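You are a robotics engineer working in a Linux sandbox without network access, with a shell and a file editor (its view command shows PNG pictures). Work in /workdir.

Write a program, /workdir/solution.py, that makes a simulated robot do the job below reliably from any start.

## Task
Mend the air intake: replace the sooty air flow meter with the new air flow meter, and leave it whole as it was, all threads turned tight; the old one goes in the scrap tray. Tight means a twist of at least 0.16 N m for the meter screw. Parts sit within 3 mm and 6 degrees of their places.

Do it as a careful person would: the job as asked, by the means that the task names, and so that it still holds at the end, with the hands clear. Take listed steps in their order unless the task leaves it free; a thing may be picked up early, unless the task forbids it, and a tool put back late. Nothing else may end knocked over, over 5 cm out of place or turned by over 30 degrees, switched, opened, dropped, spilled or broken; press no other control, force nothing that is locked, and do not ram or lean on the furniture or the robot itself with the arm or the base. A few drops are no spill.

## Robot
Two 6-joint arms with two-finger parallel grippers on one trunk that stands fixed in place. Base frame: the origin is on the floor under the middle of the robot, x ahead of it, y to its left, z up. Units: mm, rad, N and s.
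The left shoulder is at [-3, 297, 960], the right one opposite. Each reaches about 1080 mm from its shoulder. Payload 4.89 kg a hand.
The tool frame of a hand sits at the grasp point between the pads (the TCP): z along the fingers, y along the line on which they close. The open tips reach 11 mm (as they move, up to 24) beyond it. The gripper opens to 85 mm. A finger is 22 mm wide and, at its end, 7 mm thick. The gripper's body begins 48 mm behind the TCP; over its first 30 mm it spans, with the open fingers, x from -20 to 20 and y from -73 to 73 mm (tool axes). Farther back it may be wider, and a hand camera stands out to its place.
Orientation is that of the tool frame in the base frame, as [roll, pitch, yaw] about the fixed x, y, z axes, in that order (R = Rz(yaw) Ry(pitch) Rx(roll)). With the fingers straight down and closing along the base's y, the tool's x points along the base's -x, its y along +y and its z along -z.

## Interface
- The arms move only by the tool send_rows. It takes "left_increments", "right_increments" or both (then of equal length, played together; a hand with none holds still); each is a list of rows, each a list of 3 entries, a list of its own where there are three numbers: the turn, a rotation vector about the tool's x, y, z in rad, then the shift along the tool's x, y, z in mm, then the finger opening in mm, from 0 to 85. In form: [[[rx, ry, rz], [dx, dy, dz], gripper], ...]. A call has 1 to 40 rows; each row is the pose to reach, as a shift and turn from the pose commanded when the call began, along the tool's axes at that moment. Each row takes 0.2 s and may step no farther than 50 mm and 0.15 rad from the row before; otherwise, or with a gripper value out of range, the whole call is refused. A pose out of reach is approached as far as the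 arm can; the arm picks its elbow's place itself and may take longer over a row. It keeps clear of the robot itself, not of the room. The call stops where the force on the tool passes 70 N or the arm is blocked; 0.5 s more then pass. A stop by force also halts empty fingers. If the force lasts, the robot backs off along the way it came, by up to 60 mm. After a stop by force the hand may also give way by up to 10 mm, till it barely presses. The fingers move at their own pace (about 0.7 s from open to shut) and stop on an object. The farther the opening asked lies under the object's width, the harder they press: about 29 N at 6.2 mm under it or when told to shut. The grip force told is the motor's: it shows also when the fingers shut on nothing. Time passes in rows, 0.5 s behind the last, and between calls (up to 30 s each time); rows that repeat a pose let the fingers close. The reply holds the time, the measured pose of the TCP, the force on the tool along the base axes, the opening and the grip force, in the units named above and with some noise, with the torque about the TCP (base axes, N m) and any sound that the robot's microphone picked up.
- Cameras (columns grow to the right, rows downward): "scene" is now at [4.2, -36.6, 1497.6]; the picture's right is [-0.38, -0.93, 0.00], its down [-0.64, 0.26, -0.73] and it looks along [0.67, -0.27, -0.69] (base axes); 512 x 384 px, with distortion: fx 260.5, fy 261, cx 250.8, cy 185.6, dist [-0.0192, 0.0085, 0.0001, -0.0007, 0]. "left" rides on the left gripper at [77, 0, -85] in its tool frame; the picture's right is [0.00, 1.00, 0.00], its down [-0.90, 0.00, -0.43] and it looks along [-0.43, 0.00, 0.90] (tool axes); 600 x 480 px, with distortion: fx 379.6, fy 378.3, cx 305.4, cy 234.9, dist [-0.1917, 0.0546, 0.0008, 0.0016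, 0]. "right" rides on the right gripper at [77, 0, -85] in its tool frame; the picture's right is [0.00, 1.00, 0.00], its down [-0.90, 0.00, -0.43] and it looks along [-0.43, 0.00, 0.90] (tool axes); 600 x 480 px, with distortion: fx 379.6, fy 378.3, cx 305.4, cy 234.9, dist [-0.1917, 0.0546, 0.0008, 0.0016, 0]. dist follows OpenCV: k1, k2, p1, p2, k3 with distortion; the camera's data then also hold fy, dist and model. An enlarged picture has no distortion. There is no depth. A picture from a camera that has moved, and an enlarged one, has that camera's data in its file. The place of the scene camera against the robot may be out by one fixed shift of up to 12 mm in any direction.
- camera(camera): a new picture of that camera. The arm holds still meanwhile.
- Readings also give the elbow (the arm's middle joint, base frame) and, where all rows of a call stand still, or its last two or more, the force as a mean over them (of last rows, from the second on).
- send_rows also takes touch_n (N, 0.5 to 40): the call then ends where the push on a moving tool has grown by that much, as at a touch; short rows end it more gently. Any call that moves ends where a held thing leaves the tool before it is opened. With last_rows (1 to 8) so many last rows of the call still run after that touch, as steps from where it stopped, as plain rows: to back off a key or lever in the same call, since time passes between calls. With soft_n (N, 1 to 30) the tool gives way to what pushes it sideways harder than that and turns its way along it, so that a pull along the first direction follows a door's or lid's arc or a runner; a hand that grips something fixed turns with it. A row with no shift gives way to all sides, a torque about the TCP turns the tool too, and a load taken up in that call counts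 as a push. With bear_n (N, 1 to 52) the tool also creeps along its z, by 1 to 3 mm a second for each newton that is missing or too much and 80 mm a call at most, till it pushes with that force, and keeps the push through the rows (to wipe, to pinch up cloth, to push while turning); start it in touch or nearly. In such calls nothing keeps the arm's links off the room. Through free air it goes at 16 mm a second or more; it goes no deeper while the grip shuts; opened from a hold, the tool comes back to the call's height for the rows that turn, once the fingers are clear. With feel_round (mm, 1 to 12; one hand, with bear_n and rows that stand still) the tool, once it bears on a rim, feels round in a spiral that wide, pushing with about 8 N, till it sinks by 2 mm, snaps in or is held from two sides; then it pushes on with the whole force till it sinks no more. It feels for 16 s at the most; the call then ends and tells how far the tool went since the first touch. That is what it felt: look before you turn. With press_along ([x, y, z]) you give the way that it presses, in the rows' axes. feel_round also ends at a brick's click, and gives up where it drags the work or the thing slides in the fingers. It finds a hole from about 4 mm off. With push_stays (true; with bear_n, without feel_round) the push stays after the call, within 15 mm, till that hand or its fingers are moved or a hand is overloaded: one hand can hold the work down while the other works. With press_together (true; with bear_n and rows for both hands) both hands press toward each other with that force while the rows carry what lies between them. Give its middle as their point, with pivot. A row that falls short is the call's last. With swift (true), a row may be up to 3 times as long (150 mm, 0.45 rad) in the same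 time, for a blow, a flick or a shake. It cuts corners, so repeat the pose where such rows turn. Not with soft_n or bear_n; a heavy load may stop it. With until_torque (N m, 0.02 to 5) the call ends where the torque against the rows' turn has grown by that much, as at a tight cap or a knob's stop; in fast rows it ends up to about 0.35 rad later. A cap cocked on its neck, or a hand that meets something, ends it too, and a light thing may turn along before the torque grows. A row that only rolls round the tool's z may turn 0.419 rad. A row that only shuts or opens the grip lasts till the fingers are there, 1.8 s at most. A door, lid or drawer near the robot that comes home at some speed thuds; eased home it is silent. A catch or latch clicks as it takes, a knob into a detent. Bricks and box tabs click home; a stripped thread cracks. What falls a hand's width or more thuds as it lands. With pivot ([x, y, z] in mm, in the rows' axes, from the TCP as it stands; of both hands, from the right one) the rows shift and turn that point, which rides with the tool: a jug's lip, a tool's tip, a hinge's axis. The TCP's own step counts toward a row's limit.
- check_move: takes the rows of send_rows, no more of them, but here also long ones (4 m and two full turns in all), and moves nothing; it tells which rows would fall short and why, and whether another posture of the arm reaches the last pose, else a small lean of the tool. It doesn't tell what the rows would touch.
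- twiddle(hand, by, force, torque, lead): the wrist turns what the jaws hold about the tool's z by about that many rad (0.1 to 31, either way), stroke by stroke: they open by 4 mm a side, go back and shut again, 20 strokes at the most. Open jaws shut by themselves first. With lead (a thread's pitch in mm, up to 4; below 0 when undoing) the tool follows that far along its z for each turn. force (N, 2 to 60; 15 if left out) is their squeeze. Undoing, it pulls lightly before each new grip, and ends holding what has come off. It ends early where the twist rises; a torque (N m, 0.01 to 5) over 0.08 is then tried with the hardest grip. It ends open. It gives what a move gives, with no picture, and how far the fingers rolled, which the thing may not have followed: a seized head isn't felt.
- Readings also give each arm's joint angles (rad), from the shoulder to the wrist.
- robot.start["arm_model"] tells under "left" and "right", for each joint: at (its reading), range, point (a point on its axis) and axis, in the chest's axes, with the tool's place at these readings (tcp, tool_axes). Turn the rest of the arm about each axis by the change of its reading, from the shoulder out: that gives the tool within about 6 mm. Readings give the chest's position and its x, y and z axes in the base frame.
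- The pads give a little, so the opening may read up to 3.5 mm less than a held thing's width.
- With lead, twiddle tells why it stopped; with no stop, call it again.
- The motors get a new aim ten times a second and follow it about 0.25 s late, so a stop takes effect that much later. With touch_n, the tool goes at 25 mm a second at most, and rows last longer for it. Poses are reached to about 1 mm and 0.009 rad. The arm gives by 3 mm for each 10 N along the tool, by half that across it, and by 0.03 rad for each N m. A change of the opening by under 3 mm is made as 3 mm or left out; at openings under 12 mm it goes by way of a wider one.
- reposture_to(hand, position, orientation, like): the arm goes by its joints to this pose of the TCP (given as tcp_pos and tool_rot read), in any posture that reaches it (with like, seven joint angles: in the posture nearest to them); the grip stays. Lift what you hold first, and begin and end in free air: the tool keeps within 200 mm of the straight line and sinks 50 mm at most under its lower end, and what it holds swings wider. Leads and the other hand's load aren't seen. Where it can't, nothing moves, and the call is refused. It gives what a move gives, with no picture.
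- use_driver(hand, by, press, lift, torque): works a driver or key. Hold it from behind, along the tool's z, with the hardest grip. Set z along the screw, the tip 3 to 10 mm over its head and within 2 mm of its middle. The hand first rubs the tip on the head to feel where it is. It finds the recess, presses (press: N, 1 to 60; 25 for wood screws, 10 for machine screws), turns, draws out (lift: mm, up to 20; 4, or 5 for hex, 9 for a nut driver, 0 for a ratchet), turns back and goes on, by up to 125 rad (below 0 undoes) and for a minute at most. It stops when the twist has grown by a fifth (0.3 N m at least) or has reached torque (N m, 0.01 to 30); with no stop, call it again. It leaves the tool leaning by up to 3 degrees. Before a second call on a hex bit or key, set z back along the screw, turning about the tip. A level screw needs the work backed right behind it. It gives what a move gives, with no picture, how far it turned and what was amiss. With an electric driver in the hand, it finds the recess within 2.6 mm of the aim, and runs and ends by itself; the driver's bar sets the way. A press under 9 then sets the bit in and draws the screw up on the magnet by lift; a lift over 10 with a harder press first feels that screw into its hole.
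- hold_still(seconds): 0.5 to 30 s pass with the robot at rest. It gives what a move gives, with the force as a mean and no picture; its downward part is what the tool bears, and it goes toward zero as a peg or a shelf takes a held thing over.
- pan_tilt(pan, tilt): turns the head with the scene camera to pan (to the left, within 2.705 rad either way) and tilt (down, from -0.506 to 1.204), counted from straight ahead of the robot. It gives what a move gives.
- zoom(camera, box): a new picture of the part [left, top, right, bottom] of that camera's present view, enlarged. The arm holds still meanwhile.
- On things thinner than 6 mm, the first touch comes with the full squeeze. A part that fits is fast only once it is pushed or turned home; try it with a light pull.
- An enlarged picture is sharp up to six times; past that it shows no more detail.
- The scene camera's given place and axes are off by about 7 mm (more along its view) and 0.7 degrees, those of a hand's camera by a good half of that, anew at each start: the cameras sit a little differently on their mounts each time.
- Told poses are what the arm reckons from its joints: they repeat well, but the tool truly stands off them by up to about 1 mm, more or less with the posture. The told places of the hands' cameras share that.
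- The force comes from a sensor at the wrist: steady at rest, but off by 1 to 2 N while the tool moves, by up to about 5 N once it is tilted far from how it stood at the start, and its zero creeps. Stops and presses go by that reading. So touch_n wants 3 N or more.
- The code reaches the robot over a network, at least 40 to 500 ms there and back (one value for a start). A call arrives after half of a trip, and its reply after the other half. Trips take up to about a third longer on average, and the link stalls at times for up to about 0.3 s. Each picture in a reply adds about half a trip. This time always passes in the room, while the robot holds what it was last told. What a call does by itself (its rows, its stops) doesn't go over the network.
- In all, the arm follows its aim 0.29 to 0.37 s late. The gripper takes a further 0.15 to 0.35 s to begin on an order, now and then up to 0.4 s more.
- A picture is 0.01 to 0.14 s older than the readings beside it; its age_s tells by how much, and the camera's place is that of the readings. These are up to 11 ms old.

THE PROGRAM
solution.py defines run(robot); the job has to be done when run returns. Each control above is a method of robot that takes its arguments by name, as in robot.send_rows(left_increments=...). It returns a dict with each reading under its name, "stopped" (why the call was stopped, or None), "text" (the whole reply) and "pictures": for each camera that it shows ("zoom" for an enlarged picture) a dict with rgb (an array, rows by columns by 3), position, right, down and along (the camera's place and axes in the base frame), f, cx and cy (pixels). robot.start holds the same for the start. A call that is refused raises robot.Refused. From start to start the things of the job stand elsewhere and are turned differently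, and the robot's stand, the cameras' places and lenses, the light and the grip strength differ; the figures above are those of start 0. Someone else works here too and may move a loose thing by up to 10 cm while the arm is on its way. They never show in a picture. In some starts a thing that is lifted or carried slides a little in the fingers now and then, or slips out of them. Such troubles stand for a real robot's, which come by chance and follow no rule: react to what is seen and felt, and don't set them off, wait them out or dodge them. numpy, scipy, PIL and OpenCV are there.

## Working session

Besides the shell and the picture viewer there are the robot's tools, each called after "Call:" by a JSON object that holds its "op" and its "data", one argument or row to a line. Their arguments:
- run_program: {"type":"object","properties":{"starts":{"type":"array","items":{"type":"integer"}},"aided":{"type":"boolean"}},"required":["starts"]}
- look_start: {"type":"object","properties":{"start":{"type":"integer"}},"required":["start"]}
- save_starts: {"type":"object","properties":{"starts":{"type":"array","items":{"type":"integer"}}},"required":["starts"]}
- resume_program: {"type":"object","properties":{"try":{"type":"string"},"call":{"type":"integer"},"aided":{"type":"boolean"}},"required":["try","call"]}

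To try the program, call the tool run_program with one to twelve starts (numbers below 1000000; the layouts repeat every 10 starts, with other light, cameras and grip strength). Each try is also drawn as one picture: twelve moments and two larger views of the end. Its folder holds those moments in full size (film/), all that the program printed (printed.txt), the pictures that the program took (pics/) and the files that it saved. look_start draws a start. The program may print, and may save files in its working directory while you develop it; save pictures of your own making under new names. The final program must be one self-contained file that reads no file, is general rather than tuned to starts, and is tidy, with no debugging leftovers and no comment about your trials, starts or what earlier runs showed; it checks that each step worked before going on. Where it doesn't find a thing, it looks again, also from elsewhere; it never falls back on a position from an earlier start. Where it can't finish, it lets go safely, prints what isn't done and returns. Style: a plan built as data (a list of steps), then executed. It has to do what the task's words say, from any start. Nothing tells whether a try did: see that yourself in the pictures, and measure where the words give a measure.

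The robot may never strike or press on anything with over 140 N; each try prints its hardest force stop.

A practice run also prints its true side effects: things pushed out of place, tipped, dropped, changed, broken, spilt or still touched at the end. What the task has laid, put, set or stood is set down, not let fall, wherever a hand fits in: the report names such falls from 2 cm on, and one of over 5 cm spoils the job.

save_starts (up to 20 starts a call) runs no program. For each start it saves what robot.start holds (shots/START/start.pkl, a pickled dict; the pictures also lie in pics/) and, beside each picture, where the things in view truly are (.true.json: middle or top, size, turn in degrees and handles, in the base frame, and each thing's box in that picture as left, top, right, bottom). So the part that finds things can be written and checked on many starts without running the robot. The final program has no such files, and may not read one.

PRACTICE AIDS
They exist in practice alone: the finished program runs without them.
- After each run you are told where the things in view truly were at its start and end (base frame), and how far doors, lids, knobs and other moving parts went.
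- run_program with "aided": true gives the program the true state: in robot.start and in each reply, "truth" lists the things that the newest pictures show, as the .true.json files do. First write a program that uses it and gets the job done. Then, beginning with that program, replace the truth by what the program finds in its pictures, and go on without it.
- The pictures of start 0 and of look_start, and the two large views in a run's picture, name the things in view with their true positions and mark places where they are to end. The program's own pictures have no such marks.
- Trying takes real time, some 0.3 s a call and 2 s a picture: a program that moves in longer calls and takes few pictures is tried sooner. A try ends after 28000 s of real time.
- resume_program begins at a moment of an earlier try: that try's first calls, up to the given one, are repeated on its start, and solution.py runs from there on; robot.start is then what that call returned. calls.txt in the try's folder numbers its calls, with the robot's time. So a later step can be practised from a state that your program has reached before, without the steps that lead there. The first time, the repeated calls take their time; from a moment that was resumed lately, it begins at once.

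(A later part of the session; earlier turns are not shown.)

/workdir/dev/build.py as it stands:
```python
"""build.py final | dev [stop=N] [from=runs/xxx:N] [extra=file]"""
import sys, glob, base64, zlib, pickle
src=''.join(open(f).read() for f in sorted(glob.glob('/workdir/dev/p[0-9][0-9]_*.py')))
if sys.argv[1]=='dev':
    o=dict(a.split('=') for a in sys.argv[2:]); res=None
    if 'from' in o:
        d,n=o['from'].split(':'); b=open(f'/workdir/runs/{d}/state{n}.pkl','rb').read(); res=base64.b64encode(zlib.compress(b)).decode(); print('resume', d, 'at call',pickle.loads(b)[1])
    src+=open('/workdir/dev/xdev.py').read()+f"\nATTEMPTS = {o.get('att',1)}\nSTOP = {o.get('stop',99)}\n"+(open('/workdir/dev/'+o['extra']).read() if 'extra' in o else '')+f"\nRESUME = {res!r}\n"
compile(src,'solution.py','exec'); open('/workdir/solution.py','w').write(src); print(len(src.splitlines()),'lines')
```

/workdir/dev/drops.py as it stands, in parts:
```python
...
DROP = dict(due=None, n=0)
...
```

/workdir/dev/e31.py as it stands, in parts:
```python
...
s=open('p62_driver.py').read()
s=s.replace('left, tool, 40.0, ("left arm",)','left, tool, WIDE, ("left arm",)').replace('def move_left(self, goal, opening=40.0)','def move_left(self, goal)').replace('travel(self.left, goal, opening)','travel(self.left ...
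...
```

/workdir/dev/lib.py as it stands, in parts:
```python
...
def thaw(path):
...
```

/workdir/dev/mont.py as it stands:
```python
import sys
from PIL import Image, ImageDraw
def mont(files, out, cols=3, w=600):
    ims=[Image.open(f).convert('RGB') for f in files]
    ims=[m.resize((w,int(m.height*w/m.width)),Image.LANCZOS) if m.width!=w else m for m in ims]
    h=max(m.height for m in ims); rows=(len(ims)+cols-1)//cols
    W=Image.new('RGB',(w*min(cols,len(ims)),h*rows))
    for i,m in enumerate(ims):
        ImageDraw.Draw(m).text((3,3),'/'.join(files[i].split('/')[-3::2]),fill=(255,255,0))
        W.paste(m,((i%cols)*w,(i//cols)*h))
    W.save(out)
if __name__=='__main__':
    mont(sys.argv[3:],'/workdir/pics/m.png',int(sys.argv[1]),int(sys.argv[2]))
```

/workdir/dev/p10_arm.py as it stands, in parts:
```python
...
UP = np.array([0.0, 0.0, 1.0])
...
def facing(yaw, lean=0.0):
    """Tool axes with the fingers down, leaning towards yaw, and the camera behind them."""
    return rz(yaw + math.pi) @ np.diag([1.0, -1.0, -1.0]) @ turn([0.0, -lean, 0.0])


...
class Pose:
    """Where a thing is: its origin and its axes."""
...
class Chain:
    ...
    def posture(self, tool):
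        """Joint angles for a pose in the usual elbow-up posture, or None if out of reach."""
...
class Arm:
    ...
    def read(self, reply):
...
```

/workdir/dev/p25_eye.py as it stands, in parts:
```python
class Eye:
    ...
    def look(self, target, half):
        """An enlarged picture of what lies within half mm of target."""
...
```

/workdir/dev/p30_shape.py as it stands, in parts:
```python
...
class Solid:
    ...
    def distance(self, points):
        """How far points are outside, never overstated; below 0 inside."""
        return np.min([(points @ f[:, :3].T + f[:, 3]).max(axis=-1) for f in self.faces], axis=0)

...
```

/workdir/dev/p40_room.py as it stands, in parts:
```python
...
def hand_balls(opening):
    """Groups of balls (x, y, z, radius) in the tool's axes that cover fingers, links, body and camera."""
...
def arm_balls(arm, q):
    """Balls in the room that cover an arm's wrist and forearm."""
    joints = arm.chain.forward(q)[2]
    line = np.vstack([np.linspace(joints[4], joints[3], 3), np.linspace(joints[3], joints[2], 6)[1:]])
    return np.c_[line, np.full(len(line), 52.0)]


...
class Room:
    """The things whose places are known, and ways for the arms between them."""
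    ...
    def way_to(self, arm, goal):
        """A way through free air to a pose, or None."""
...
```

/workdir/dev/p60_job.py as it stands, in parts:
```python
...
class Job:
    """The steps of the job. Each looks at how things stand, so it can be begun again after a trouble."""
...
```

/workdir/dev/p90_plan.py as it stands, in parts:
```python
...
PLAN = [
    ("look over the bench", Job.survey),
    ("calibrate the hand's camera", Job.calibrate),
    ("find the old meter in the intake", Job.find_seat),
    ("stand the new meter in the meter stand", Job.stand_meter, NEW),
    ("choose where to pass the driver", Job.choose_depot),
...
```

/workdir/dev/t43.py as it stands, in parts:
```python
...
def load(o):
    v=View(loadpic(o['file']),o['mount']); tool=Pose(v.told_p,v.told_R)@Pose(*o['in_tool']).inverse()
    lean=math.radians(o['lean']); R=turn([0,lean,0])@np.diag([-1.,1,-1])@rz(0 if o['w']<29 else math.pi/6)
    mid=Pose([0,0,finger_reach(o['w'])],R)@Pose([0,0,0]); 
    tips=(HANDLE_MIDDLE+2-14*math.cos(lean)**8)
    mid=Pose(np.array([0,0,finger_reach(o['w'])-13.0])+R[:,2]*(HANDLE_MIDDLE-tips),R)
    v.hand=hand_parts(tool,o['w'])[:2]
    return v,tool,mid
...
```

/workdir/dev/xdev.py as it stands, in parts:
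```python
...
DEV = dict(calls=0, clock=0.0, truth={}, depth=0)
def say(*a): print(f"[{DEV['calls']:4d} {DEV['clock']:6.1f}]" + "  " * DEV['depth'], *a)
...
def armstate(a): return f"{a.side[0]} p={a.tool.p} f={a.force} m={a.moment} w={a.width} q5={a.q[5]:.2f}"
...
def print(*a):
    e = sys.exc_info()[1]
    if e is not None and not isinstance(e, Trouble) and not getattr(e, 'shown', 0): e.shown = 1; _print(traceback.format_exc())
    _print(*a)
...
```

```bash
cd /workdir; d=$(ls -d runs/047*202*); sed -n 300,345p $d/printed.txt | cut -c1-260; echo; grep -h "slipped out" runs/0{3,4}*/printed.txt | grep RAISED | awk '{print $0}' | sed -e 's/^\[[^]]*\]//' | sed -e 's/^ *//' | sort | uniq -c; echo; grep -h "grip \[0.00\]" runs/04[36]*/printed.txt runs/047*/printed.txt | awk '{for(i=1;i<=NF;i++) if($i=="->") print $(i+1)}' | awk '$1>7.5 && $1<11' | sort | uniq -c
```

```text
[ 426  608.6] stroke [[ 869.32 -176.84  849.55], -4.71, 12, 0.55] -> 15.54 r p=[ 869.9 -177.1  945. ] f=[-0.6  0.2  8.6] m=[-0.03  0.09 -0.01] w=26.7 q5=-2.36 
[ 428  612.4] see_handle [] -> P([-0.54  0.07 99.62] y-120.0 t179.9)  
[ 429  617.3] stroke [[ 869.32 -176.84  848.78], -4.71, 12, 0.55] -> 14.78 r p=[ 869.9 -176.8  945. ] f=[-0.4  1.  10.6] m=[ 0.03  0.09 -0.01] w=26.7 q5=-2.35 
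[ 430  620.0] feel [P([ 870.04 -176.71  971.82] y-37.4 t179.9), 22.00, 3.00] -> 2.52 r p=[ 869.6 -177.2  969.3] f=[ 0.1  0.1 -0.9] m=[ 0.02  0.02 -0.01] w=26.7 q5=-2.35 
[ 430  620.0]   place_for_load  -> P([631.9  224.15 804.01] y-15.0 t0.0)  
[ 434  625.1]   see_handle [] -> P([-0.82  0.41 99.41] y-120.0 t179.9)  
[ 437  630.2]   feel [P([631.7  223.55 903.62] y-135.0 t180.0), 6.00, 5.00] -> -0.22 r p=[632.1 223.6 903.4] f=[ 0.5  0.1 -0.1] m=[0.   0.08 0.  ] w=26.7 q5=-0.10 
[ 438  632.1]   grip [0.00] -> 5.60 l p=[626.6 230.7 844. ] f=[-0.8  0.   2. ] m=[ 0.24  0.28 -0.21] w=5.6 q5=-0.62 
[ 439  633.6]     grip [40.70] -> 40.30 r p=[632.4 223.8 903.5] f=[ 0.3  0.2 -0.6] m=[-0.03  0.04  0.02] w=40.3 q5=-0.10 
[ 440  635.3]   let_go [] -> None  
[ 440  635.3] pass_driver [None] -> True  
[ 446  645.1] find_near [new meter] -> P([749.45  -4.8  789.01] y120.4 t0.0)  
[ 446  645.1]      shares [0.83, 0.77]
[ 458  657.7] see_screw [P([ 883.53 -198.2   834.01] y-44.9 t0.0), 0] -> [ 869.49 -177.66  852.11]  
[ 461  664.6]   feel [P([ 867.01 -175.19  868.77] y135.1 t180.0), 5.00, 2.00] -> -0.58 r p=[ 866.9 -174.8  868.2] f=[0.1 1.2 0.8] m=[-0.15  0.01  0.  ] w=20.5 q5=0.92 
[ 462  666.0]   grip [0.00] -> 9.20 r p=[ 867.  -174.8  868.1] f=[1.4 0.1 0.2] m=[-0.02  0.02 -0.01] w=9.2 q5=0.92 
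[ 463  668.7]   feel [P([ 866.99 -175.02  893.5 ] y135.1 t179.9), 15.00, 2.50] -> -0.10 r p=[ 866.9 -174.9  893.6] f=[ 0.3  0.1 -0.6] m=[ 0.    0.06 -0.03] w=9.2 q5=0.92 
[ 463  668.7] take_screw [P([ 883.53 -198.2   834.01] y-44.9 t0.0), 0] -> True  
[ 467  677.3]        stop: stopped in row 5 (right hand): the force on the tool changed by as much as was asked; the commanded pose now lies on the row's line, as far along as the tool go
[ 467  677.3]   feel [P([759.73 -32.22 820.6 ] y-59.6 t180.0), 3.00, 1.00] -> 8.71 r p=[760.1 -32.  829.3] f=[ 0.6  0.2 -0.5] m=[-0.01  0.1  -0.01] w=9.2 q5=-1.76 
[ 470  680.5]        stop: stopped in row 3 (right hand): the force on the tool changed by as much as was asked; the commanded pose now lies on the row's line, as far along as the tool go
[ 470  680.5]   feel [P([760.33 -33.26 820.6 ] y-59.6 t180.0), 3.00, 1.00] -> 9.00 r p=[760.2 -33.3 829.6] f=[0.2 0.1 0.4] m=[0.   0.05 0.  ] w=9.2 q5=-1.77 
[ 473  685.0]        stop: stopped in row 10 (right hand): the force on the tool changed by as much as was asked; the commanded pose now lies on the row's line, as far along as the tool g
[ 473  685.0]   feel [P([759.12 -31.19 820.6 ] y-59.6 t180.0), 3.00, 1.00] -> 3.10 r p=[759.1 -31.4 823.7] f=[0.4 0.5 0.8] m=[-0.05  0.06  0.02] w=9.2 q5=-1.76 
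[ 474  686.3]   grip [20.00] -> 20.50 r p=[759.1 -31.5 823.7] f=[0.4 0.  0.2] m=[0.03 0.06 0.01] w=20.5 q5=-1.76 
[ 475  687.8] insert_screw [P([749.45  -4.8  789.01] y120.4 t0.0), 0] -> None  
[ 487  700.1] see_screw [P([749.45  -4.8  789.01] y120.4 t0.0), 0] -> [756.72 -29.66 806.31]  
[ 487  700.1] ==== 10 park the second screw in the new meter
[ 494  710.8] find_near [new meter] -> P([749.52  -5.37 789.01] y119.7 t0.0)  
[ 494  710.8]      shares [0.84, 0.8]
[ 503  722.1] see_screw [P([ 883.53 -198.2   834.01] y-44.9 t0.0), 1] -> [ 892.57 -222.43  850.43]  
[ 506  733.5]   feel [P([ 895.05 -224.91  867.1 ] y-44.9 t180.0), 5.00, 2.00] -> 0.50 r p=[ 894.9 -225.   867.6] f=[ 0.  -0.1  0.7] m=[ 0.03 -0.01  0.  ] w=20.5 q5=-2.29 
[ 507  735.1]   grip [0.00] -> 9.20 r p=[ 894.9 -224.9  867.6] f=[-0.2  0.   0.6] m=[ 0.04 -0.02  0.01] w=9.2 q5=-2.29 
[ 508  737.8]   feel [P([ 894.98 -224.92  892.32] y-44.9 t179.9), 15.00, 2.50] -> -0.08 r p=[ 895.1 -224.6  892.4] f=[0.4 0.1 0. ] m=[ 0.    0.06 -0.03] w=9.2 q5=-2.29 
[ 508  737.8] take_screw [P([ 883.53 -198.2   834.01] y-44.9 t0.0), 1] -> True  
[ 510  744.9] insert_screw RAISED the screw slipped out of the fingers
park the second screw in the new meter: the screw slipped out of the fingers
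[ 512  748.8]        SOUND: heard: thud
[ 512  748.8]   grip [14.00] -> 13.90 r p=[746.   24.  846.6] f=[-0.1  0.9  0.1] m=[-0.1   0.   -0.01] w=13.9 q5=1.46 
[ 513  750.6]   grip [60.00] -> 59.70 r p=[746.   24.1 846.5] f=[0.  1.  0.1] m=[-0.12  0.02 -0.01] w=59.7 q5=1.46 
[ 513  750.6] recover [] -> None  
[ 520  758.9] find_near [new meter] -> P([749.42  -5.32 789.01] y119.5 t0.0)  
[ 520  758.9]      shares [0.86, 0.75]
[ 538  781.6] see_screw [P([ 883.53 -198.2   834.01] y-44.9 t0.0), 1] -> None  
[ 556  804.5] see_screw [P([ 883.53 -198.2   834.01] y-44.9 t0.0), 1] -> None  
[ 574  826.1] see_screw [P([749.42  -5.32 789.01] y119.5 t0.0), 1] -> None  

      3 feel RAISED the driver slipped out of the fingers
      2 feel RAISED the new meter slipped out of the fingers
      1 insert_screw RAISED the screw slipped out of the fingers
      2 lay_handier RAISED the new meter slipped out of the fingers
      8 pass_driver RAISED the driver slipped out of the fingers

      1 10.00
      5 8.70
     29 8.80
      2 8.90
      1 9.10
      3 9.20
```

```bash
cd /workdir; grep -h -A4 -B2 "RAISED.*slipped out" runs/04[367]*/printed.txt | grep -i "slipped out\|SOUND\|stop:\|^--" | cut -c1-200 | head -70; d=$(ls -d runs/047*202*); ls $d $d/film; grep -l "9.20\|10.00\|9.10" runs/04[36]*/printed.txt | head
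```

```text
[  92  138.0]      stop: stopped in row 26 (right hand): the held thing left the tool; the commanded pose is now the measured one
[  92  138.0] pass_driver RAISED the driver slipped out of the fingers
fetch the driver: the driver slipped out of the fingers
--
[ 428  825.4]      stop: stopped in row 20 (right hand): the held thing left the tool; the commanded pose is now the measured one
[ 428  825.4]      SOUND: heard: thud
[ 428  825.4] pass_driver RAISED the driver slipped out of the fingers
stand the driver in its rack: the driver slipped out of the fingers
[ 429  827.5]      SOUND: heard: thud
--
[  83  130.0]      stop: stopped in row 12 (right hand): the held thing left the tool; the commanded pose is now the measured one
[  83  130.0]      SOUND: heard: thud
[  83  130.0] lay_handier RAISED the new meter slipped out of the fingers
stand the new meter in the meter stand: the new meter slipped out of the fingers
--
[ 512 1047.3]        stop: stopped in row 14 (right hand): the held thing left the tool; the commanded pose is now the measured one
[ 512 1047.3]   feel RAISED the driver slipped out of the fingers
[ 512 1047.3] pass_driver RAISED the driver slipped out of the fingers
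stand the driver in its rack: the driver slipped out of the fingers
[ 513 1049.5]      SOUND: heard: thud
--
[  92  147.8]      stop: stopped in row 7 (right hand): the held thing left the tool; the commanded pose is now the measured one
[  92  147.8]      SOUND: heard: thud, thud
[  92  147.8] pass_driver RAISED the driver slipped out of the fingers
fetch the driver: the driver slipped out of the fingers
--
[  97  144.2]        stop: stopped in row 13 (right hand): the held thing left the tool; the commanded pose is now the measured one
[  97  144.2]   feel RAISED the driver slipped out of the fingers
[  97  144.2] pass_driver RAISED the driver slipped out of the fingers
fetch the driver: the driver slipped out of the fingers
[ 107  156.9]      SOUND: heard: thud
--
[ 699 1172.8]      stop: stopped in row 13 (right hand): the held thing left the tool; the commanded pose is now the measured one
[ 699 1172.8]      SOUND: heard: thud
[ 699 1172.8] feel RAISED the driver slipped out of the fingers
stand the driver in its rack: the driver slipped out of the fingers
--
[  96  155.6] pass_driver RAISED the driver slipped out of the fingers
fetch the driver: the driver slipped out of the fingers
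--
[  66   93.4]      stop: stopped in row 27 (right hand): the held thing left the tool; the commanded pose is now the measured one
[  66   93.4] lay_handier RAISED the new meter slipped out of the fingers
stand the new meter in the meter stand: the new meter slipped out of the fingers
--
[ 111  164.1]      stop: stopped in row 17 (right hand): the held thing left the tool; the commanded pose is now the measured one
[ 111  164.1] feel RAISED the new meter slipped out of the fingers
stand the new meter in the meter stand: the new meter slipped out of the fingers
--
[ 510  744.9] insert_screw RAISED the screw slipped out of the fingers
park the second screw in the new meter: the screw slipped out of the fingers
[ 512  748.8]        SOUND: heard: thud
--
[ 117  174.6] pass_driver RAISED the driver slipped out of the fingers
fetch the driver: the driver slipped out of the fingers
runs/047_start202:
calls.txt
film
film.png
pics
printed.txt
solution.py
state0.pkl
state1.pkl
state10.pkl
state2.pkl
state3.pkl
state4.pkl
state5.pkl
state6.pkl
state7.pkl
state8.pkl
state9.pkl

runs/047_start202/film:
00_0s.png
01_38s.png
02_87s.png
03_131s.png
04_193s.png
05_307s.png
06_432s.png
07_666s.png
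08_784s.png
09_918s.png
10_1139s.png
11_1294s.png
runs/043_start81/printed.txt
runs/043_start82/printed.txt
runs/043_start83/printed.txt
runs/043_start84/printed.txt
runs/043_start85/printed.txt
runs/043_start86/printed.txt
runs/043_start87/printed.txt
runs/043_start89/printed.txt
runs/046_start91/printed.txt
runs/046_start93/printed.txt
```

```bash
cd /workdir; for d in runs/03[278]* runs/04[367]*; do n=$(grep -c "TEST DROP" $d/printed.txt); echo "$(basename $d) [$n] $(grep -v '^\[' $d/printed.txt | grep 'slipped' | sed -e 's/ slipped out of the fingers//' | tr '\n' ';') calls=$(wc -l < $d/calls.txt) pics=$(grep -c 'zoom\|camera' $d/calls.txt) scr=$(grep -c 'take_screw.*True' $d/printed.txt)"; done
```

```text
032_start50 [0]  calls=84 pics=27 scr=0
032_start52 [0] stand the new meter in the meter stand: the new meter; calls=116 pics=36 scr=0
032_start53 [0]  calls=367 pics=88 scr=2
032_start57 [0]  calls=87 pics=29 scr=0
032_start58 [0]  calls=114 pics=34 scr=0
032_start59 [0]  calls=324 pics=78 scr=2
037_start60 [0]  calls=509 pics=121 scr=2
037_start62 [0] stand the new meter in the meter stand: the new meter; calls=802 pics=289 scr=0
037_start64 [0]  calls=504 pics=125 scr=2
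037_start66 [0]  calls=515 pics=131 scr=2
037_start67 [0]  calls=386 pics=37 scr=0
038_start62 [0] push the new meter home: the new meter; calls=1854 pics=574 scr=2
038_start67 [0]  calls=1045 pics=189 scr=2
038_start71 [0] push the new meter home: the new meter; calls=2364 pics=789 scr=2
038_start72 [0]  calls=691 pics=126 scr=2
038_start73 [0]  calls=481 pics=121 scr=2
038_start75 [0]  calls=469 pics=119 scr=2
038_start77 [0]  calls=605 pics=123 scr=2
038_start78 [0] push the new meter home: the new meter; calls=745 pics=194 scr=2
043_start80 [0] fetch the driver: the driver; calls=190 pics=55 scr=0
043_start81 [0] stand the driver in its rack: the driver; calls=513 pics=130 scr=2
043_start82 [0]  calls=818 pics=140 scr=2
043_start83 [0]  calls=541 pics=140 scr=2
043_start84 [0] stand the new meter in the meter stand: the new meter;stand the driver in its rack: the driver; calls=820 pics=205 scr=2
043_start85 [0] undo the first screw: the driver;undo the first screw: the driver;stand the driver in its rack: the driver; calls=648 pics=162 scr=2
043_start86 [0] undo the first screw: the driver;lay the old meter in the scrap tray: the old meter; calls=563 pics=143 scr=2
043_start87 [0]  calls=511 pics=117 scr=2
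043_start88 [0] undo the first screw: the driver; calls=217 pics=63 scr=0
043_start89 [0]  calls=466 pics=120 scr=2
046_start90 [0] fetch the driver: the driver; calls=239 pics=56 scr=0
046_start91 [0]  calls=712 pics=133 scr=2
046_start92 [0]  calls=735 pics=51 scr=0
046_start93 [0]  calls=497 pics=128 scr=2
046_start94 [0]  calls=748 pics=139 scr=2
046_start95 [0] fetch the driver: the driver;stand the driver in its rack: the driver;stand the driver in its rack: the driver;stand the driver in its rack: the driver; calls=1054 pics=204 scr=2
046_start96 [0]  calls=780 pics=146 scr=2
046_start97 [0]  calls=191 pics=54 scr=0
046_start98 [0]  calls=72 pics=20 scr=0
046_start99 [0] move the first screw to the new meter: the driver;move the first screw to the new meter: the driver;lay the old meter in the scrap tray: the old meter; calls=1164 pics=340 scr=2
047_start200 [1] fetch the driver: the driver; calls=929 pics=245 scr=6
047_start202 [1] stand the new meter in the meter stand: the new meter;stand the new meter in the meter stand: the new meter;stand the new meter in the meter stand: the new meter;park the second screw in the new meter: the screw; calls=946 pics=243 scr=2
047_start207 [2] stand the new meter in the meter stand: the new meter;fetch the driver: the driver; calls=738 pics=49 scr=0
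```

```bash
cd /workdir/dev; cat > x_screwslip.py <<'EOF'
PAD = 0
_ins = Job.insert_screw
def ins_(s, meter, k):
    arm = s.right
    v = s.sight.eye.look((arm.tool @ arm.load.in_hand)(-5.0 * UP), 22.0)
    say('truth', [(t['name'], t.get('centre'), t.get('tilt')) for t in DEV['reply'].get('truth', []) if 'screw' in t['name']], 'noted', arm.tool @ arm.load.in_hand, DEV['reply'].get('right_finger_force'))
    try:
        return _ins(s, meter, k)
    except Slipped as e:
        say(DEV['reply']['text'][:900])
        s.sight.eye.look(arm.tool.p, 45.0)
        say('truth', [(t['name'], t.get('centre'), t.get('tilt')) for t in DEV['reply'].get('truth', []) if 'screw' in t['name']])
        raise
Job.insert_screw = ins_
EOF
python3 build.py dev from=047_start202:10 stop=11 att=1 extra=x_screwslip.py
```

```text
resume 047_start202 at call 487
2612 lines
```

Call:
{"op": "resume_program", "data": {
  "try": "047_start202",
  "call": 487,
  "aided": true
}}

```text
start 202: the program ran to its end; ended at 764 s after 40 calls; force stops 0; side effects: meter driver is still touched; picture: runs/048_start202/film.png
truly, at the start (base frame, mm): new air flow meter middle [893.0, 51.0, 755.0], turned -134.0 degrees; meter screw middle [870.0, -177.0, 837.0], turned -45.0 degrees; meter screw middle [893.0, -223.0, 837.0], turned -45.0 degrees; sooty air flow meter middle [887.0, -194.0, 822.0], turned -45.0 degrees; scrap tray top [966.0, -405.0, 744.0], turned -33.0 degrees; meter stand middle [772.0, 24.0, 765.0], turned -38.0 degrees
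truly, at the end (base frame, mm): new air flow meter middle [746.0, -8.0, 777.0], turned 120.0 degrees; meter screw middle [757.0, -29.0, 798.0], turned 60.0 degrees; meter screw middle [748.0, 21.0, 798.0], turned -39.0 degrees; sooty air flow meter middle [887.0, -194.0, 822.0], turned -45.0 degrees; scrap tray top [966.0, -405.0, 744.0], turned -33.0 degrees; green screwdriver middle [633.0, 225.0, 868.0], turned -14.0 degrees; meter stand middle [772.0, 24.0, 765.0], turned -38.0 degrees; leaflet middle [1144.0, 37.0, 873.0], turned -37.0 degrees; tool stand middle [1054.0, -273.0, 770.0], turned -46.0 degrees
[ 487  700.4] ==== 10 park the second screw in the new meter
[ 494  710.9] find_near [new meter] -> P([749.49  -5.22 789.01] y119.6 t0.0)  
[ 494  710.9]      shares [0.85, 0.73]
[ 503  722.1] see_screw [P([ 883.53 -198.2   834.01] y-44.9 t0.0), 1] -> [ 892.42 -222.39  849.97]  
[ 506  733.5]   feel [P([ 894.9  -224.87  866.64] y-44.9 t180.0), 5.00, 2.00] -> -0.24 r p=[ 895.3 -224.6  866.4] f=[ 0.  -0.1  0.3] m=[0.04 0.01 0.  ] w=20.5 q5=-2.28 
[ 507  735.1]   grip [0.00] -> 8.90 r p=[ 895.3 -224.7  866.5] f=[0.4 0.1 0.5] m=[0.   0.09 0.  ] w=8.9 q5=-2.29 
[ 508  737.8]   feel [P([ 895.07 -224.77  891.56] y-45.0 t179.9), 15.00, 2.50] -> -0.24 r p=[ 894.6 -224.4  891.8] f=[ 0.6 -0.1 -0.1] m=[ 0.03  0.09 -0.02] w=8.9 q5=-2.29 
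[ 508  737.8] take_screw [P([ 883.53 -198.2   834.01] y-44.9 t0.0), 1] -> True  
[ 509  737.8] truth [('meter screw', [757.0, -29.0, 798.0], 0), ('meter screw', [893.0, -222.0, 868.0], 1), ('green screwdriver', [633.0, 224.0, 868.0], 0)] noted P([ 892.04 -221.76  875.39] y-45.0 t0.4) None
[ 513  748.9]   feel [P([745.41  24.2  820.93] y119.6 t180.0), 3.00, 1.00] -> -0.02 r p=[745.9  24.7 820.9] f=[0.5 0.5 0.8] m=[-0.05  0.06 -0.01] w=7.9 q5=1.46 
[ 514  750.1]   grip [20.00] -> 20.10 r p=[745.9  24.7 820.9] f=[0.5 0.4 0.8] m=[-0.03  0.07  0.  ] w=20.1 q5=1.46 
[ 515  751.7] insert_screw [P([749.49  -5.22 789.01] y119.6 t0.0), 1] -> None  
[ 527  764.1] see_screw [P([749.49  -5.22 789.01] y119.6 t0.0), 1] -> [746.95  20.68 804.84]  
[ 527  764.1] end
```

```bash
cd /workdir; python3 - <<'EOF'
import glob,re
for f in sorted(glob.glob('runs/0[234]*/printed.txt')):
    L=open(f).read().splitlines(); out=[]
    for i,l in enumerate(L):
        if 'take_screw' in l and 'True' in l:
            g=[x for x in L[max(0,i-4):i] if 'grip [0.00]' in x]
            w0=re.search(r'w=([\d.]+)',g[-1]).group(1) if g else '?'
            z0=re.search(r'p=\[\s*\S+\s+\S+\s+([\d.]+)',g[-1]).group(1) if g else '?'
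            n=[x for x in L[i+1:i+14] if 'feel' in x and ', 1.00]' in x]
            w1=re.search(r'w=([\d.]+)',n[0]).group(1) if n else '?'
            out.append(f'{z0}:{w0}>{w1}')
    if out: print(f.split('/')[1], ' '.join(out))
EOF
ls runs/048_start202/pics | head -30
```

```text
029_start41 866.8:8.8>8.8 866.8:8.8>8.8
032_start53 868.:8.8>8.8 866.1:8.8>8.8
032_start59 866.4:8.8>8.8 866.2:8.8>8.8
036_start58 867.3:9.0>9.0 866.7:9.0>9.0
037_start60 864.7:8.6>8.6 868.:9.4>9.4
037_start64 867.8:8.8>8.8 865.8:8.8>8.8
037_start66 867.5:9.0>9.0 868.8:9.0>9.0
038_start62 866.7:8.8>8.8 866.5:8.8>8.8
038_start67 866.8:8.8>8.8 867.6:8.8>8.8
038_start71 868.4:9.3>9.3 867.5:9.0>9.0
038_start72 868.7:8.8>8.8 868.8:8.8>8.8
038_start73 866.3:9.0>9.0 868.4:9.3>9.3
038_start75 867.2:8.9>8.9 865.4:8.9>8.9
038_start77 866.7:8.9>8.9 867.2:8.9>8.9
038_start78 867.2:8.7>8.7 866.7:8.7>8.7
043_start81 867.3:8.8>8.8 867.7:8.8>8.8
043_start82 869.4:8.7>8.7 868.5:9.1>8.7
043_start83 866.9:8.7>8.7 868.3:8.7>8.7
043_start84 866.8:8.8>8.8 867.2:8.8>8.8
043_start85 866.5:8.8>8.8 866.9:8.8>8.8
043_start86 868.4:8.8>8.8 868.5:8.8>8.8
043_start87 866.1:8.8>8.8 866.2:8.8>8.8
043_start89 867.7:8.7>8.7 867.1:8.7>8.7
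046_start91 866.5:8.8>8.8 867.5:8.8>8.8
046_start93 867.2:8.9>8.9 867.3:9.2>9.2
046_start94 865.9:8.8>8.8 865.2:8.8>8.8
046_start95 868.1:8.8>8.8 867.:8.8>8.8
046_start96 867.1:8.8>8.8 867.2:8.8>8.8
046_start99 866.3:8.8>8.8 867.6:8.8>8.8
047_start200 866.8:8.8>8.8 867.2:8.8>8.8 822.4:8.8>8.8 822.8:8.8>8.8 822.9:8.8>8.8 823.1:8.8>8.8
047_start202 868.1:9.2>9.2 867.6:9.2>?
048_start202 866.5:8.9>7.9
536_zoom.json
536_zoom.png
541_zoom.json
541_zoom.png
544_zoom.json
544_zoom.png
547_zoom.json
547_zoom.png
550_zoom.json
550_zoom.png
553_zoom.json
553_zoom.png
559_zoom.json
559_zoom.png
569_zoom.json
569_zoom.png
572_zoom.json
572_zoom.png
575_zoom.json
575_zoom.png
578_zoom.json
578_zoom.png
```

```bash
cd /workdir/dev; cat > x_screwslip.py <<'EOF'
PAD = 0
_travel = Room.travel
def shot(arm, tag):
    JOB.sight.eye.look((arm.tool @ arm.load.in_hand)(-5.0 * UP), 22.0)
    say(tag, 'truth', [(t.get('centre'), t.get('tilt'), t.get('yaw')) for t in DEV['reply'].get('truth', []) if 'screw' in t['name'] and 'meter' in t['name']], 'noted', arm.tool @ arm.load.in_hand, armstate(arm), DEV['reply'].get('right_finger_force'))
def travel_(s, arm, goal, opening=None):
    if arm.load and arm.load.name == 'screw':
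        shot(arm, 'before')
        say('way', s.way_to(arm, goal))
        _travel(s, arm, goal, opening)
        say(DEV['reply']['text'][:900])
        shot(arm, 'after')
    else: _travel(s, arm, goal, opening)
Room.travel = travel_
_ms = Job.move_screw
def ms(s, *a):
    global JOB; JOB = s
    return _ms(s, *a)
PLAN[10] = (PLAN[10][0], ms) + PLAN[10][2:]
EOF
python3 build.py dev from=047_start202:10 stop=11 att=1 extra=x_screwslip.py
```

```text
resume 047_start202 at call 487
2617 lines
```

Call:
{"op": "resume_program", "data": {
  "try": "047_start202",
  "call": 487,
  "aided": true
}}

```text
start 202: the program ran to its end; ended at 765 s after 42 calls; force stops 0; side effects: meter driver is still touched; picture: runs/049_start202/film.png
truly, at the start (base frame, mm): new air flow meter middle [893.0, 51.0, 755.0], turned -134.0 degrees; meter screw middle [870.0, -177.0, 837.0], turned -45.0 degrees; meter screw middle [893.0, -223.0, 837.0], turned -45.0 degrees; sooty air flow meter middle [887.0, -194.0, 822.0], turned -45.0 degrees; scrap tray top [966.0, -405.0, 744.0], turned -33.0 degrees; meter stand middle [772.0, 24.0, 765.0], turned -38.0 degrees
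truly, at the end (base frame, mm): new air flow meter middle [746.0, -8.0, 777.0], turned 119.0 degrees; meter screw middle [757.0, -29.0, 798.0], turned 60.0 degrees; meter screw middle [748.0, 21.0, 798.0], turned -40.0 degrees; sooty air flow meter middle [887.0, -194.0, 822.0], turned -45.0 degrees; green screwdriver middle [633.0, 225.0, 868.0], turned -14.0 degrees; meter stand middle [772.0, 24.0, 765.0], turned -38.0 degrees; leaflet middle [1144.0, 37.0, 873.0], turned -37.0 degrees; tool stand middle [1054.0, -273.0, 770.0], turned -46.0 degrees
_screw [P([ 883.53 -198.2   834.01] y-44.9 t0.0), 1] -> [ 892.43 -222.36  849.03]  
[ 506  733.5]   feel [P([ 894.91 -224.83  865.69] y-44.9 t180.0), 5.00, 2.00] -> 0.01 r p=[ 895.1 -224.6  865.7] f=[0.  0.1 0.5] m=[0.01 0.01 0.  ] w=20.5 q5=-2.28 
[ 507  735.1]   grip [0.00] -> 8.90 r p=[ 895.  -224.6  865.7] f=[-0.3 -0.2  0.2] m=[ 0.06 -0.03  0.  ] w=8.9 q5=-2.28 
[ 508  737.8]   feel [P([ 894.97 -224.73  890.69] y-45.0 t179.9), 15.00, 2.50] -> 0.29 r p=[ 895.  -224.7  890.4] f=[ 0.5 -0.1 -0.1] m=[ 0.03  0.07 -0.02] w=8.9 q5=-2.28 
[ 508  737.8] take_screw [P([ 883.53 -198.2   834.01] y-44.9 t0.0), 1] -> True  
[ 509  737.8]   before truth [([757.0, -29.0, 798.0], 0, 60.0), ([893.0, -222.0, 867.0], 1, 163.0)] noted P([ 892.58 -222.2   873.73] y-45.0 t0.2) r p=[ 895.  -224.7  890.4] f=[ 0.5 -0.1 -0.1] m=[ 0.03  0.07 -0.02] w=8.9 q5=-2.28 None
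[ 510  737.8]   way [P([ 894.97 -224.72  939.01] y-45.0 t179.9), P([745.47  24.   939.01] y119.6 t180.0), P([745.47  24.   846.18] y119.6 t180.0)]
[ 512  745.3]   clock: 745.3
left_tcp_pos: [627.0, 230.9, 843.9]
left_tool_rot: [3.133, 1.127, 2.351]
left_contact_force: [0.2, 1.9, 1.9]
left_moment: [0.04, 0.16, -0.22]
left_width: 5.6
left_finger_force: 39.1
left_joint angles: [-0.244, 0.771, 0.0, 2.3, 3.901, 0.689, -0.62]
left_elbow: [349.0, 485.0, 1265.0]
right_tcp_pos: [744.8, 23.1, 845.9]
right_tool_rot: [-3.14, 0.003, 2.093]
right_contact_force: [0.0, 0.2, 0.2]
right_moment: [-0.01, 0.0, 0.0]
right_width: 8.9
right_finger_force: 41.3
right_joint angles: [0.41, 0.913, 0.0, 1.002, 1.913, 1.574, 1.459]
right_elbow: [365.1, -279.1, 1219.8]
right joints allow a turn about the tool's z of: [1.571, -4.363]
chest position: [-0.1, 0.1, 960.2]
chest axes: [[1.0, 0.0, 0.0001], [0.0, 1.0, 0.0], [-0.0001, 0.0, 1.0]]
head pan, tilt: [-0.433, 0.712]
[ 513  745.3]   after truth [([757.0, -29.0, 798.0], 0, 60.0), ([747.0, 21.0, 822.0], 1, -32.0)] noted P([746.54  20.03 829.24] y119.9 t0.2) r p=[744.8  23.1 845.9] f=[0.  0.2 0.2] m=[-0.01  0.    0.  ] w=8.9 q5=1.46 None
[ 515  749.4]   feel [P([745.47  24.   821.18] y119.6 t180.0), 3.00, 1.00] -> -0.39 r p=[745.7  24.  820.8] f=[0.1 0.6 0.2] m=[-0.06  0.02  0.  ] w=8.9 q5=1.47 
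[ 516  750.7]   grip [20.00] -> 20.50 r p=[745.7  24.  820.7] f=[0.4 0.8 0.2] m=[-0.08  0.07  0.  ] w=20.5 q5=1.47 
[ 517  752.3] insert_screw [P([749.49  -5.32 789.01] y119.6 t0.0), 1] -> None  
[ 529  764.5] see_screw [P([749.49  -5.32 789.01] y119.6 t0.0), 1] -> [747.41  20.29 805.32]  
[ 529  764.5] end
```

```bash
cd /workdir; grep -h "check_move" runs/04[367]*/printed.txt | sed -e 's/.*check_move False P([^)]*) //' | sed -e 's/[0-9.-]\+/N/g' | cut -c1-220 | sort | uniq -c | sort -rn | head; grep "check_move" runs/047_start207/printed.txt | cut -c1-330 | awk '!s[$5$6$7$8]++' | head -12; grep -c check_move runs/04[367]*/printed.txt | tr '\n' ' '
```

```text
   1293 right hand would fall short: row N, N (row N: the arm would meet the other arm; short by N mm and N rad; no clear posture reaches the last pose from here; it does with the tool turned by [N, N, N] rad about the base axes
    854 right hand would fall short: row N, N, N (row N: the arm would meet the other arm; short by N mm and N rad; no clear posture reaches the last pose from here; it does with the tool turned by [N, N, N] rad about the base a
    232 right hand would fall short: row N (row N: the arm would meet the other arm; short by N mm and N rad; no clear posture reaches the last pose from here; it does with the tool turned by [N, N, N] rad about the base axes)
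     33 right hand would fall short: row N, N, N, N (row N: the arm would meet the other arm; short by N mm and N rad; no clear posture reaches the last pose from here; it does with the tool turned by [N, N, N] rad about the bas
      1 right hand would fall short: row N, N, N, N, N, N, N (row N: the arm would meet the other arm; short by N mm and N rad; no clear posture reaches the last pose from here; it does with the tool turned by [N, N, N] rad abou
      1 right hand would fall short: row N, N, N, N, N, N (row N: the arm would meet the other arm; short by N mm and N rad; no clear posture reaches the last pose from here; it does with the tool turned by [N, N, N] rad about t
      1 right hand would fall short: row N, N, N, N, N (row N: the arm would meet the other arm; short by N mm and N rad; no clear posture reaches the last pose from here; it does with the tool turned by [N, N, N] rad about the 
[ 170  255.6]   check_move False P([556.4  165.82 996.27] y136.7 t144.0) right hand would fall short: row 9, 10 (row 9: the arm would meet the other arm; short by 2.0 mm and 0.07 rad; no clear posture reaches the last pose from here; it does with the tool turned by [0.175, 0.192, 0.0] rad about the base axes)
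[ 187  255.6]   check_move False P([546.34 147.16 996.27] y166.7 t144.0) right hand would fall short: row 8 (row 8: the arm would meet the other arm; short by 7.0 mm and 0.262 rad; no clear posture reaches the last pose from here; it does with the tool turned by [0.052, 0.262, 0.0] rad about the base axes)
[ 204  255.6]   check_move False P([574.45 176.95 996.27] y106.7 t144.0) right hand would fall short: row 12 (row 12: the arm would meet the other arm; short by 3.0 mm and 0.209 rad; no clear posture reaches the last pose from here; it does with the tool turned by [0.506, 0.157, 0.0] rad about the base axes)
[ 217  255.6]   check_move False P([522.29 152.86 982.87] y166.7 t129.7) right hand would fall short: row 8, 9 (row 8: the arm would meet the other arm; short by 12.0 mm and 0.332 rad; no clear posture reaches the last pose from here; it does with the tool turned by [0.157, 0.157, 0.14] rad about the base axes)
[ 232  255.6]   check_move False P([ 528.54  192.11 1028.4 ] y136.7 t144.0) right hand would fall short: row 9, 10 (row 9: the arm would meet the other arm; short by 14.0 mm and 0.401 rad; no clear posture reaches the last pose from here; it does with the tool turned by [0.367, 0.384, 0.0] rad about the base axes)
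runs/043_start80/printed.txt:0 runs/043_start81/printed.txt:0 runs/043_start82/printed.txt:269 runs/043_start83/printed.txt:0 runs/043_start84/printed.txt:12 runs/043_start85/printed.txt:0 runs/043_start86/printed.txt:0 runs/043_start87/printed.txt:55 runs/043_start88/printed.txt:0 runs/043_start89/printed.txt:0 runs/046_start90/printed.txt:0 runs/046_start91/printed.txt:209 runs/046_start92/printed.txt:540 runs/046_start93/printed.txt:0 runs/046_start94/printed.txt:204 runs/046_start95/printed.txt:235 runs/046_start96/printed.txt:201 runs/046_start97/printed.txt:0 runs/046_start98/printed.txt:0 runs/046_start99/printed.txt:0 runs/047_start200/printed.txt:43 runs/047_start202/printed.txt:108 runs/047_start207/printed.txt:539 
```

```bash
cd /workdir/dev; cat > t53.py <<'EOF'
from lib import *
import re, os
for run in ['043_start82','043_start84','043_start87','046_start91','046_start92','046_start94','046_start95','046_start96','047_start200','047_start202','047_start207']:
    job=thaw(run+'/state7.pkl'); room=job.room; arm=job.right
    left=room.things['left arm']
    seen=set(); out=[]
    for l in open(f'/workdir/runs/{run}/printed.txt'):
        m=re.search(r'check_move False P\(\[([^\]]*)\] y(\S+) t(\S+)\).*short by (\S+) mm and (\S+) rad',l)
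        if not m: continue
        p=np.array(m.group(1).split(),float); y=float(m.group(2)); t=float(m.group(3))
        key=(tuple(np.round(p/10)),round(y/10))
        if key in seen: continue
        seen.add(key)
        tool=Pose(p,facing(math.radians(y)+math.pi, math.radians(180-t)))
        q=arm.chain.posture(tool)
        if q is None: continue
        balls=np.vstack(hand_balls(60.0)); hb=np.c_[tool(balls[:,:3]),balls[:,3]]; ab=arm_balls(arm,q)
        g=lambda b:(left.distance(b[:,:3])-b[:,3]).min()
        out.append(f"{g(hb):.0f}/{g(ab):.0f}({m.group(4)},{m.group(5)})")
    print(run, np.round(job.depot.p), round(math.degrees(job.left_post.yaw)), ' '.join(out))
EOF
python3 t53.py
```

```text
043_start82 [642. 213. 806.] 135 24/133(8.0,0.192) 60/179(6.0,0.209) 39/165(10.0,0.297)
043_start84 [481.  86. 805.] 90 33/144(13.0,0.105) 34/141(14.0,0.105)
043_start87 [556. 136. 805.] 120 46/155(5.0,0.227) 60/222(1.0,0.052)
046_start91 [642. 159. 805.] 135 21/136(2.0,0.087) 61/176(2.0,0.087) 40/159(7.0,0.192) 36/105(5.0,0.14)
046_start92 [662. 234. 805.] 135 60/179(6.0,0.122) 39/159(5.0,0.122) 70/170(15.0,0.297)
046_start94 [631. 135. 805.] 135 21/134(2.0,0.07) 61/174(2.0,0.087) 39/155(6.0,0.175) 35/104(5.0,0.122) 22/134(2.0,0.087)
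046_start95 [596. 111. 805.] 135 23/129(4.0,0.07) 63/177(5.0,0.175)
046_start96 [615. 120. 805.] 135 22/132(3.0,0.122) 61/174(3.0,0.122) 39/156(7.0,0.192) 36/102(6.0,0.157)
047_start200 [425.  21. 805.] 90 59/237(3.0,0.052)
047_start202 [632. 224. 804.] 135 24/132(7.0,0.157) 59/181(7.0,0.244) 38/167(11.0,0.332) 23/132(23.0,0.035) 59/180(7.0,0.244)
047_start207 [586. 137. 806.] 135 21/128(2.0,0.07) 59/176(7.0,0.262) 59/107(3.0,0.209) 37/163(12.0,0.332) 36/97(14.0,0.401)
```

```bash
cd /workdir; grep -v "check_move\|feel \|grip " runs/047_start200/printed.txt | sed -n '/==== 6/,/==== 7/p' | cut -c1-240 | head -50; sed -n 88,200p runs/047_start200/calls.txt | awk '{printf "%s:%s ", $1, $4}'
```

```text
[  74  117.2] ==== 6 fetch the driver
[  83  127.1] find_loose [driver] -> P([1033.86 -398.92  745.16] y-23.7 t0.4)  cpu 2.8
[  83  127.1]      shares [0.88, 0.49, 0.87, 0.55, 0.55, 0.54]
[  83  127.1] choose_grasp  -> G(w27.0 z[ 0.34 -0.   -0.94] y[0. 1. 0.])  
[  86  133.8]   still_there [driver] -> True  
[  86  133.8]        shares [0.96]
[  88  139.6] take [driver, G(w27.0 z[ 0.34 -0.   -0.94] y[0. 1. 0.])] -> None  
[  90  144.0] see_handle [] -> P([30.72 -0.65 98.81] y-179.9 t160.2)  
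[  90  144.0]   place_for_load  -> P([425.07  20.87 805.14] y60.0 t0.0)  
[  93  151.3]   see_handle [] -> P([31.49  0.02 98.96] y180.0 t160.0)  
[  95  153.9]      SOUND: heard: thud
[  96  155.6]   TEST DROP driver P([423.2  17.3 974.1] y-119.8 t160.2)
[  96  155.6] pass_driver RAISED the driver slipped out of the fingers
fetch the driver: the driver slipped out of the fingers
[  99  161.0] recover [] -> None  
[ 211  311.9] find_loose RAISED the driver is not to be found
[ 211  311.9]      shares [0.36, 0.34, 0.33, 0.36, 0.49, 0.37, 0.48, 0.47, 0.48, 0.69, 0.63, 0.67, 0.07, 0.1, 0.11, 0.11, 0.08, 0.09, 0.66, 0.62, 0.6, 0.49, 0.5, 0.43]
fetch the driver: the driver is not to be found
[ 212  314.4] recover [] -> None  
[ 325  468.8] find_loose RAISED the driver is not to be found
[ 325  468.8]      shares [0.47, 0.48, 0.47, 0.65, 0.63, 0.65, 0.54, 0.56, 0.56, 0.62, 0.7, 0.7, 0.1, 0.12, 0.11, 0.11, 0.11, 0.09, 0.64, 0.62, 0.57, 0.52, 0.45, 0.42]
fetch the driver: the driver is not to be found
[ 326  471.3] recover [] -> None  
[ 346  503.9]      SOUND: heard: thud
[ 370  531.9] find_loose [driver] -> P([452.84 -50.34 754.78] y-170.3 t90.8)  cpu 10.9
[ 370  531.9]      shares [0.61, 0.63, 0.63, 0.43, 0.42, 0.39, 0.05, 0.03, 0.04, 0.15, 0.12, 0.07, 0.74, 0.61, 0.74, 0.38, 0.38, 0.39]
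[ 374  544.6] choose_grasp  -> G(w30.5 z[-0.84 -0.48 -0.26] y[ 0.5  -0.87  0.  ])  
[ 377  549.0]   still_there [driver] -> True  
[ 377  549.0]        shares [0.93]
[ 379  554.7] take [driver, G(w30.5 z[-0.84 -0.48 -0.26] y[ 0.5  -0.87  0.  ])] -> None  
[ 381  559.1] see_handle [] -> P([99.88 -0.06 42.13] y65.7 t105.0)  
[ 385  568.4]   place_for_load  -> P([425.07  20.87 805.14] y-180.0 t0.0)  
[ 388  573.3]   see_handle [] -> P([98.12  0.06 41.68] y65.7 t105.1)  
[ 394  584.3]   let_go [] -> None  
[ 394  584.3] pass_driver [None] -> True  
[ 394  584.3] ==== 7 undo the first screw
88:send_rows 89:send_rows 90:zoom 91:check_move 92:send_rows 93:zoom 94:check_move 95:send_rows 96:send_rows 97:hold_still 98:send_rows 99:send_rows 100:check_move 101:send_rows 102:camera 103:check_move 104:send_rows 105:zoom 106:check_move 107:send_rows 108:zoom 109:check_move 110:send_rows 111:zoom 112:check_move 113:send_rows 114:camera 115:check_move 116:send_rows 117:zoom 118:check_move 119:send_rows 120:zoom 121:check_move 122:send_rows 123:zoom 124:check_move 125:send_rows 126:camera 127:zoom 128:pan_tilt 129:camera 130:zoom 131:pan_tilt 132:camera 133:zoom 134:pan_tilt 135:camera 136:zoom 137:check_move 138:send_rows 139:camera 140:check_move 141:send_rows 142:camera 143:check_move 144:send_rows 145:camera 146:check_move 147:send_rows 148:camera 149:check_move 150:send_rows 151:camera 152:check_move 153:send_rows 154:camera 155:check_move 156:send_rows 157:camera 158:check_move 159:send_rows 160:camera 161:check_move 162:send_rows 163:camera 164:check_move 165:send_rows 166:zoom 167:check_move 168:send_rows 169:zoom 170:check_move 171:send_rows 172:zoom 173:check_move 174:send_rows 175:camera 176:check_move 177:send_rows 178:zoom 179:check_move 180:send_rows 181:zoom 182:check_move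 183:send_rows 184:zoom 185:check_move 186:send_rows 187:camera 188:check_move 189:send_rows 190:camera 191:check_move 192:send_rows 193:camera 194:check_move 195:send_rows 196:camera 197:check_move 198:send_rows 199:camera 200:check_move 
```

```bash
cd /workdir/dev; cat pic_at.py; python3 pic_at.py 047_start200 100 124
```

```text
"""pic_at.py run lo hi ... : picture files taken between these call numbers"""
import sys,glob,re
run=sys.argv[1]; r=list(map(int,sys.argv[2:]))
calls=[(int(l.split()[0]),l.split()[3]) for l in open(f'/workdir/runs/{run}/calls.txt') if l.split()[0].isdigit()]
shots=[n for n,name in calls if name in('zoom','camera')]
files=[f for f in sorted(glob.glob(f'/workdir/runs/{run}/pics/*.png'),key=lambda f:int(f.split('/')[-1].split('_')[0])) if '/000_' not in f]
if len(shots)!=len(files): print('mismatch',len(shots),len(files),file=sys.stderr)
print(' '.join(f for n,f in zip(shots,files) if any(a<=n<=b for a,b in zip(r[::2],r[1::2]))))
/workdir/runs/047_start200/pics/122_right.png /workdir/runs/047_start200/pics/125_zoom.png /workdir/runs/047_start200/pics/129_zoom.png /workdir/runs/047_start200/pics/132_zoom.png /workdir/runs/047_start200/pics/136_right.png /workdir/runs/047_start200/pics/139_zoom.png /workdir/runs/047_start200/pics/142_zoom.png /workdir/runs/047_start200/pics/146_zoom.png
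```

View /workdir/pics/m.png

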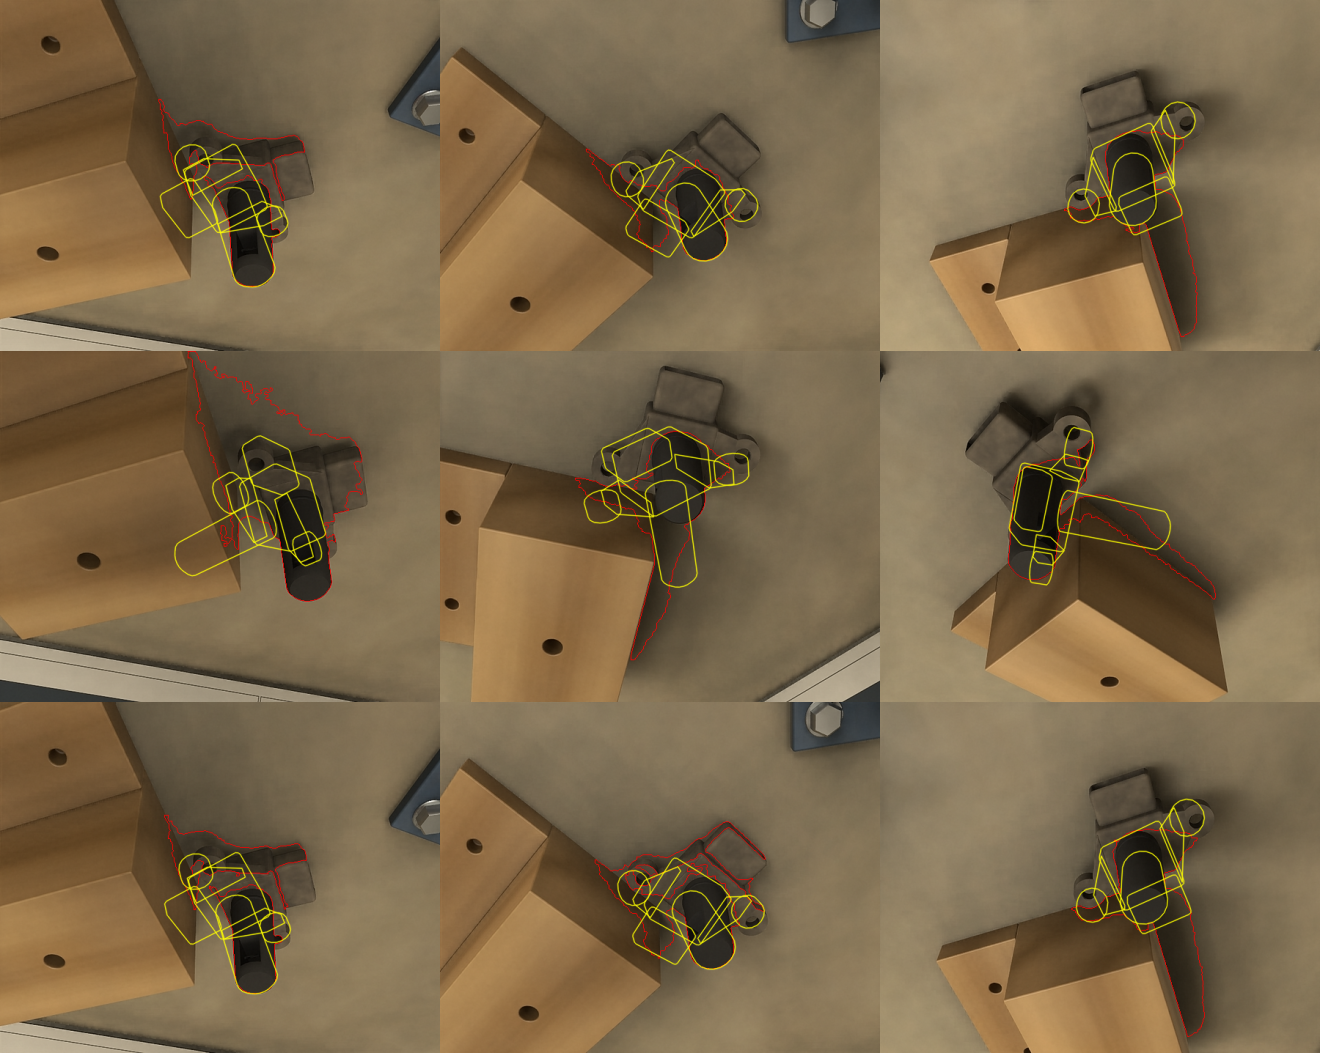

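```bash
cd /workdir/dev; python3 mont.py 4 330 $(python3 pic_at.py 047_start200 100 124) $(python3 pic_at.py 047_start200 328 347 | cut -d' ' -f1-8)
```

```text
(no output)
```

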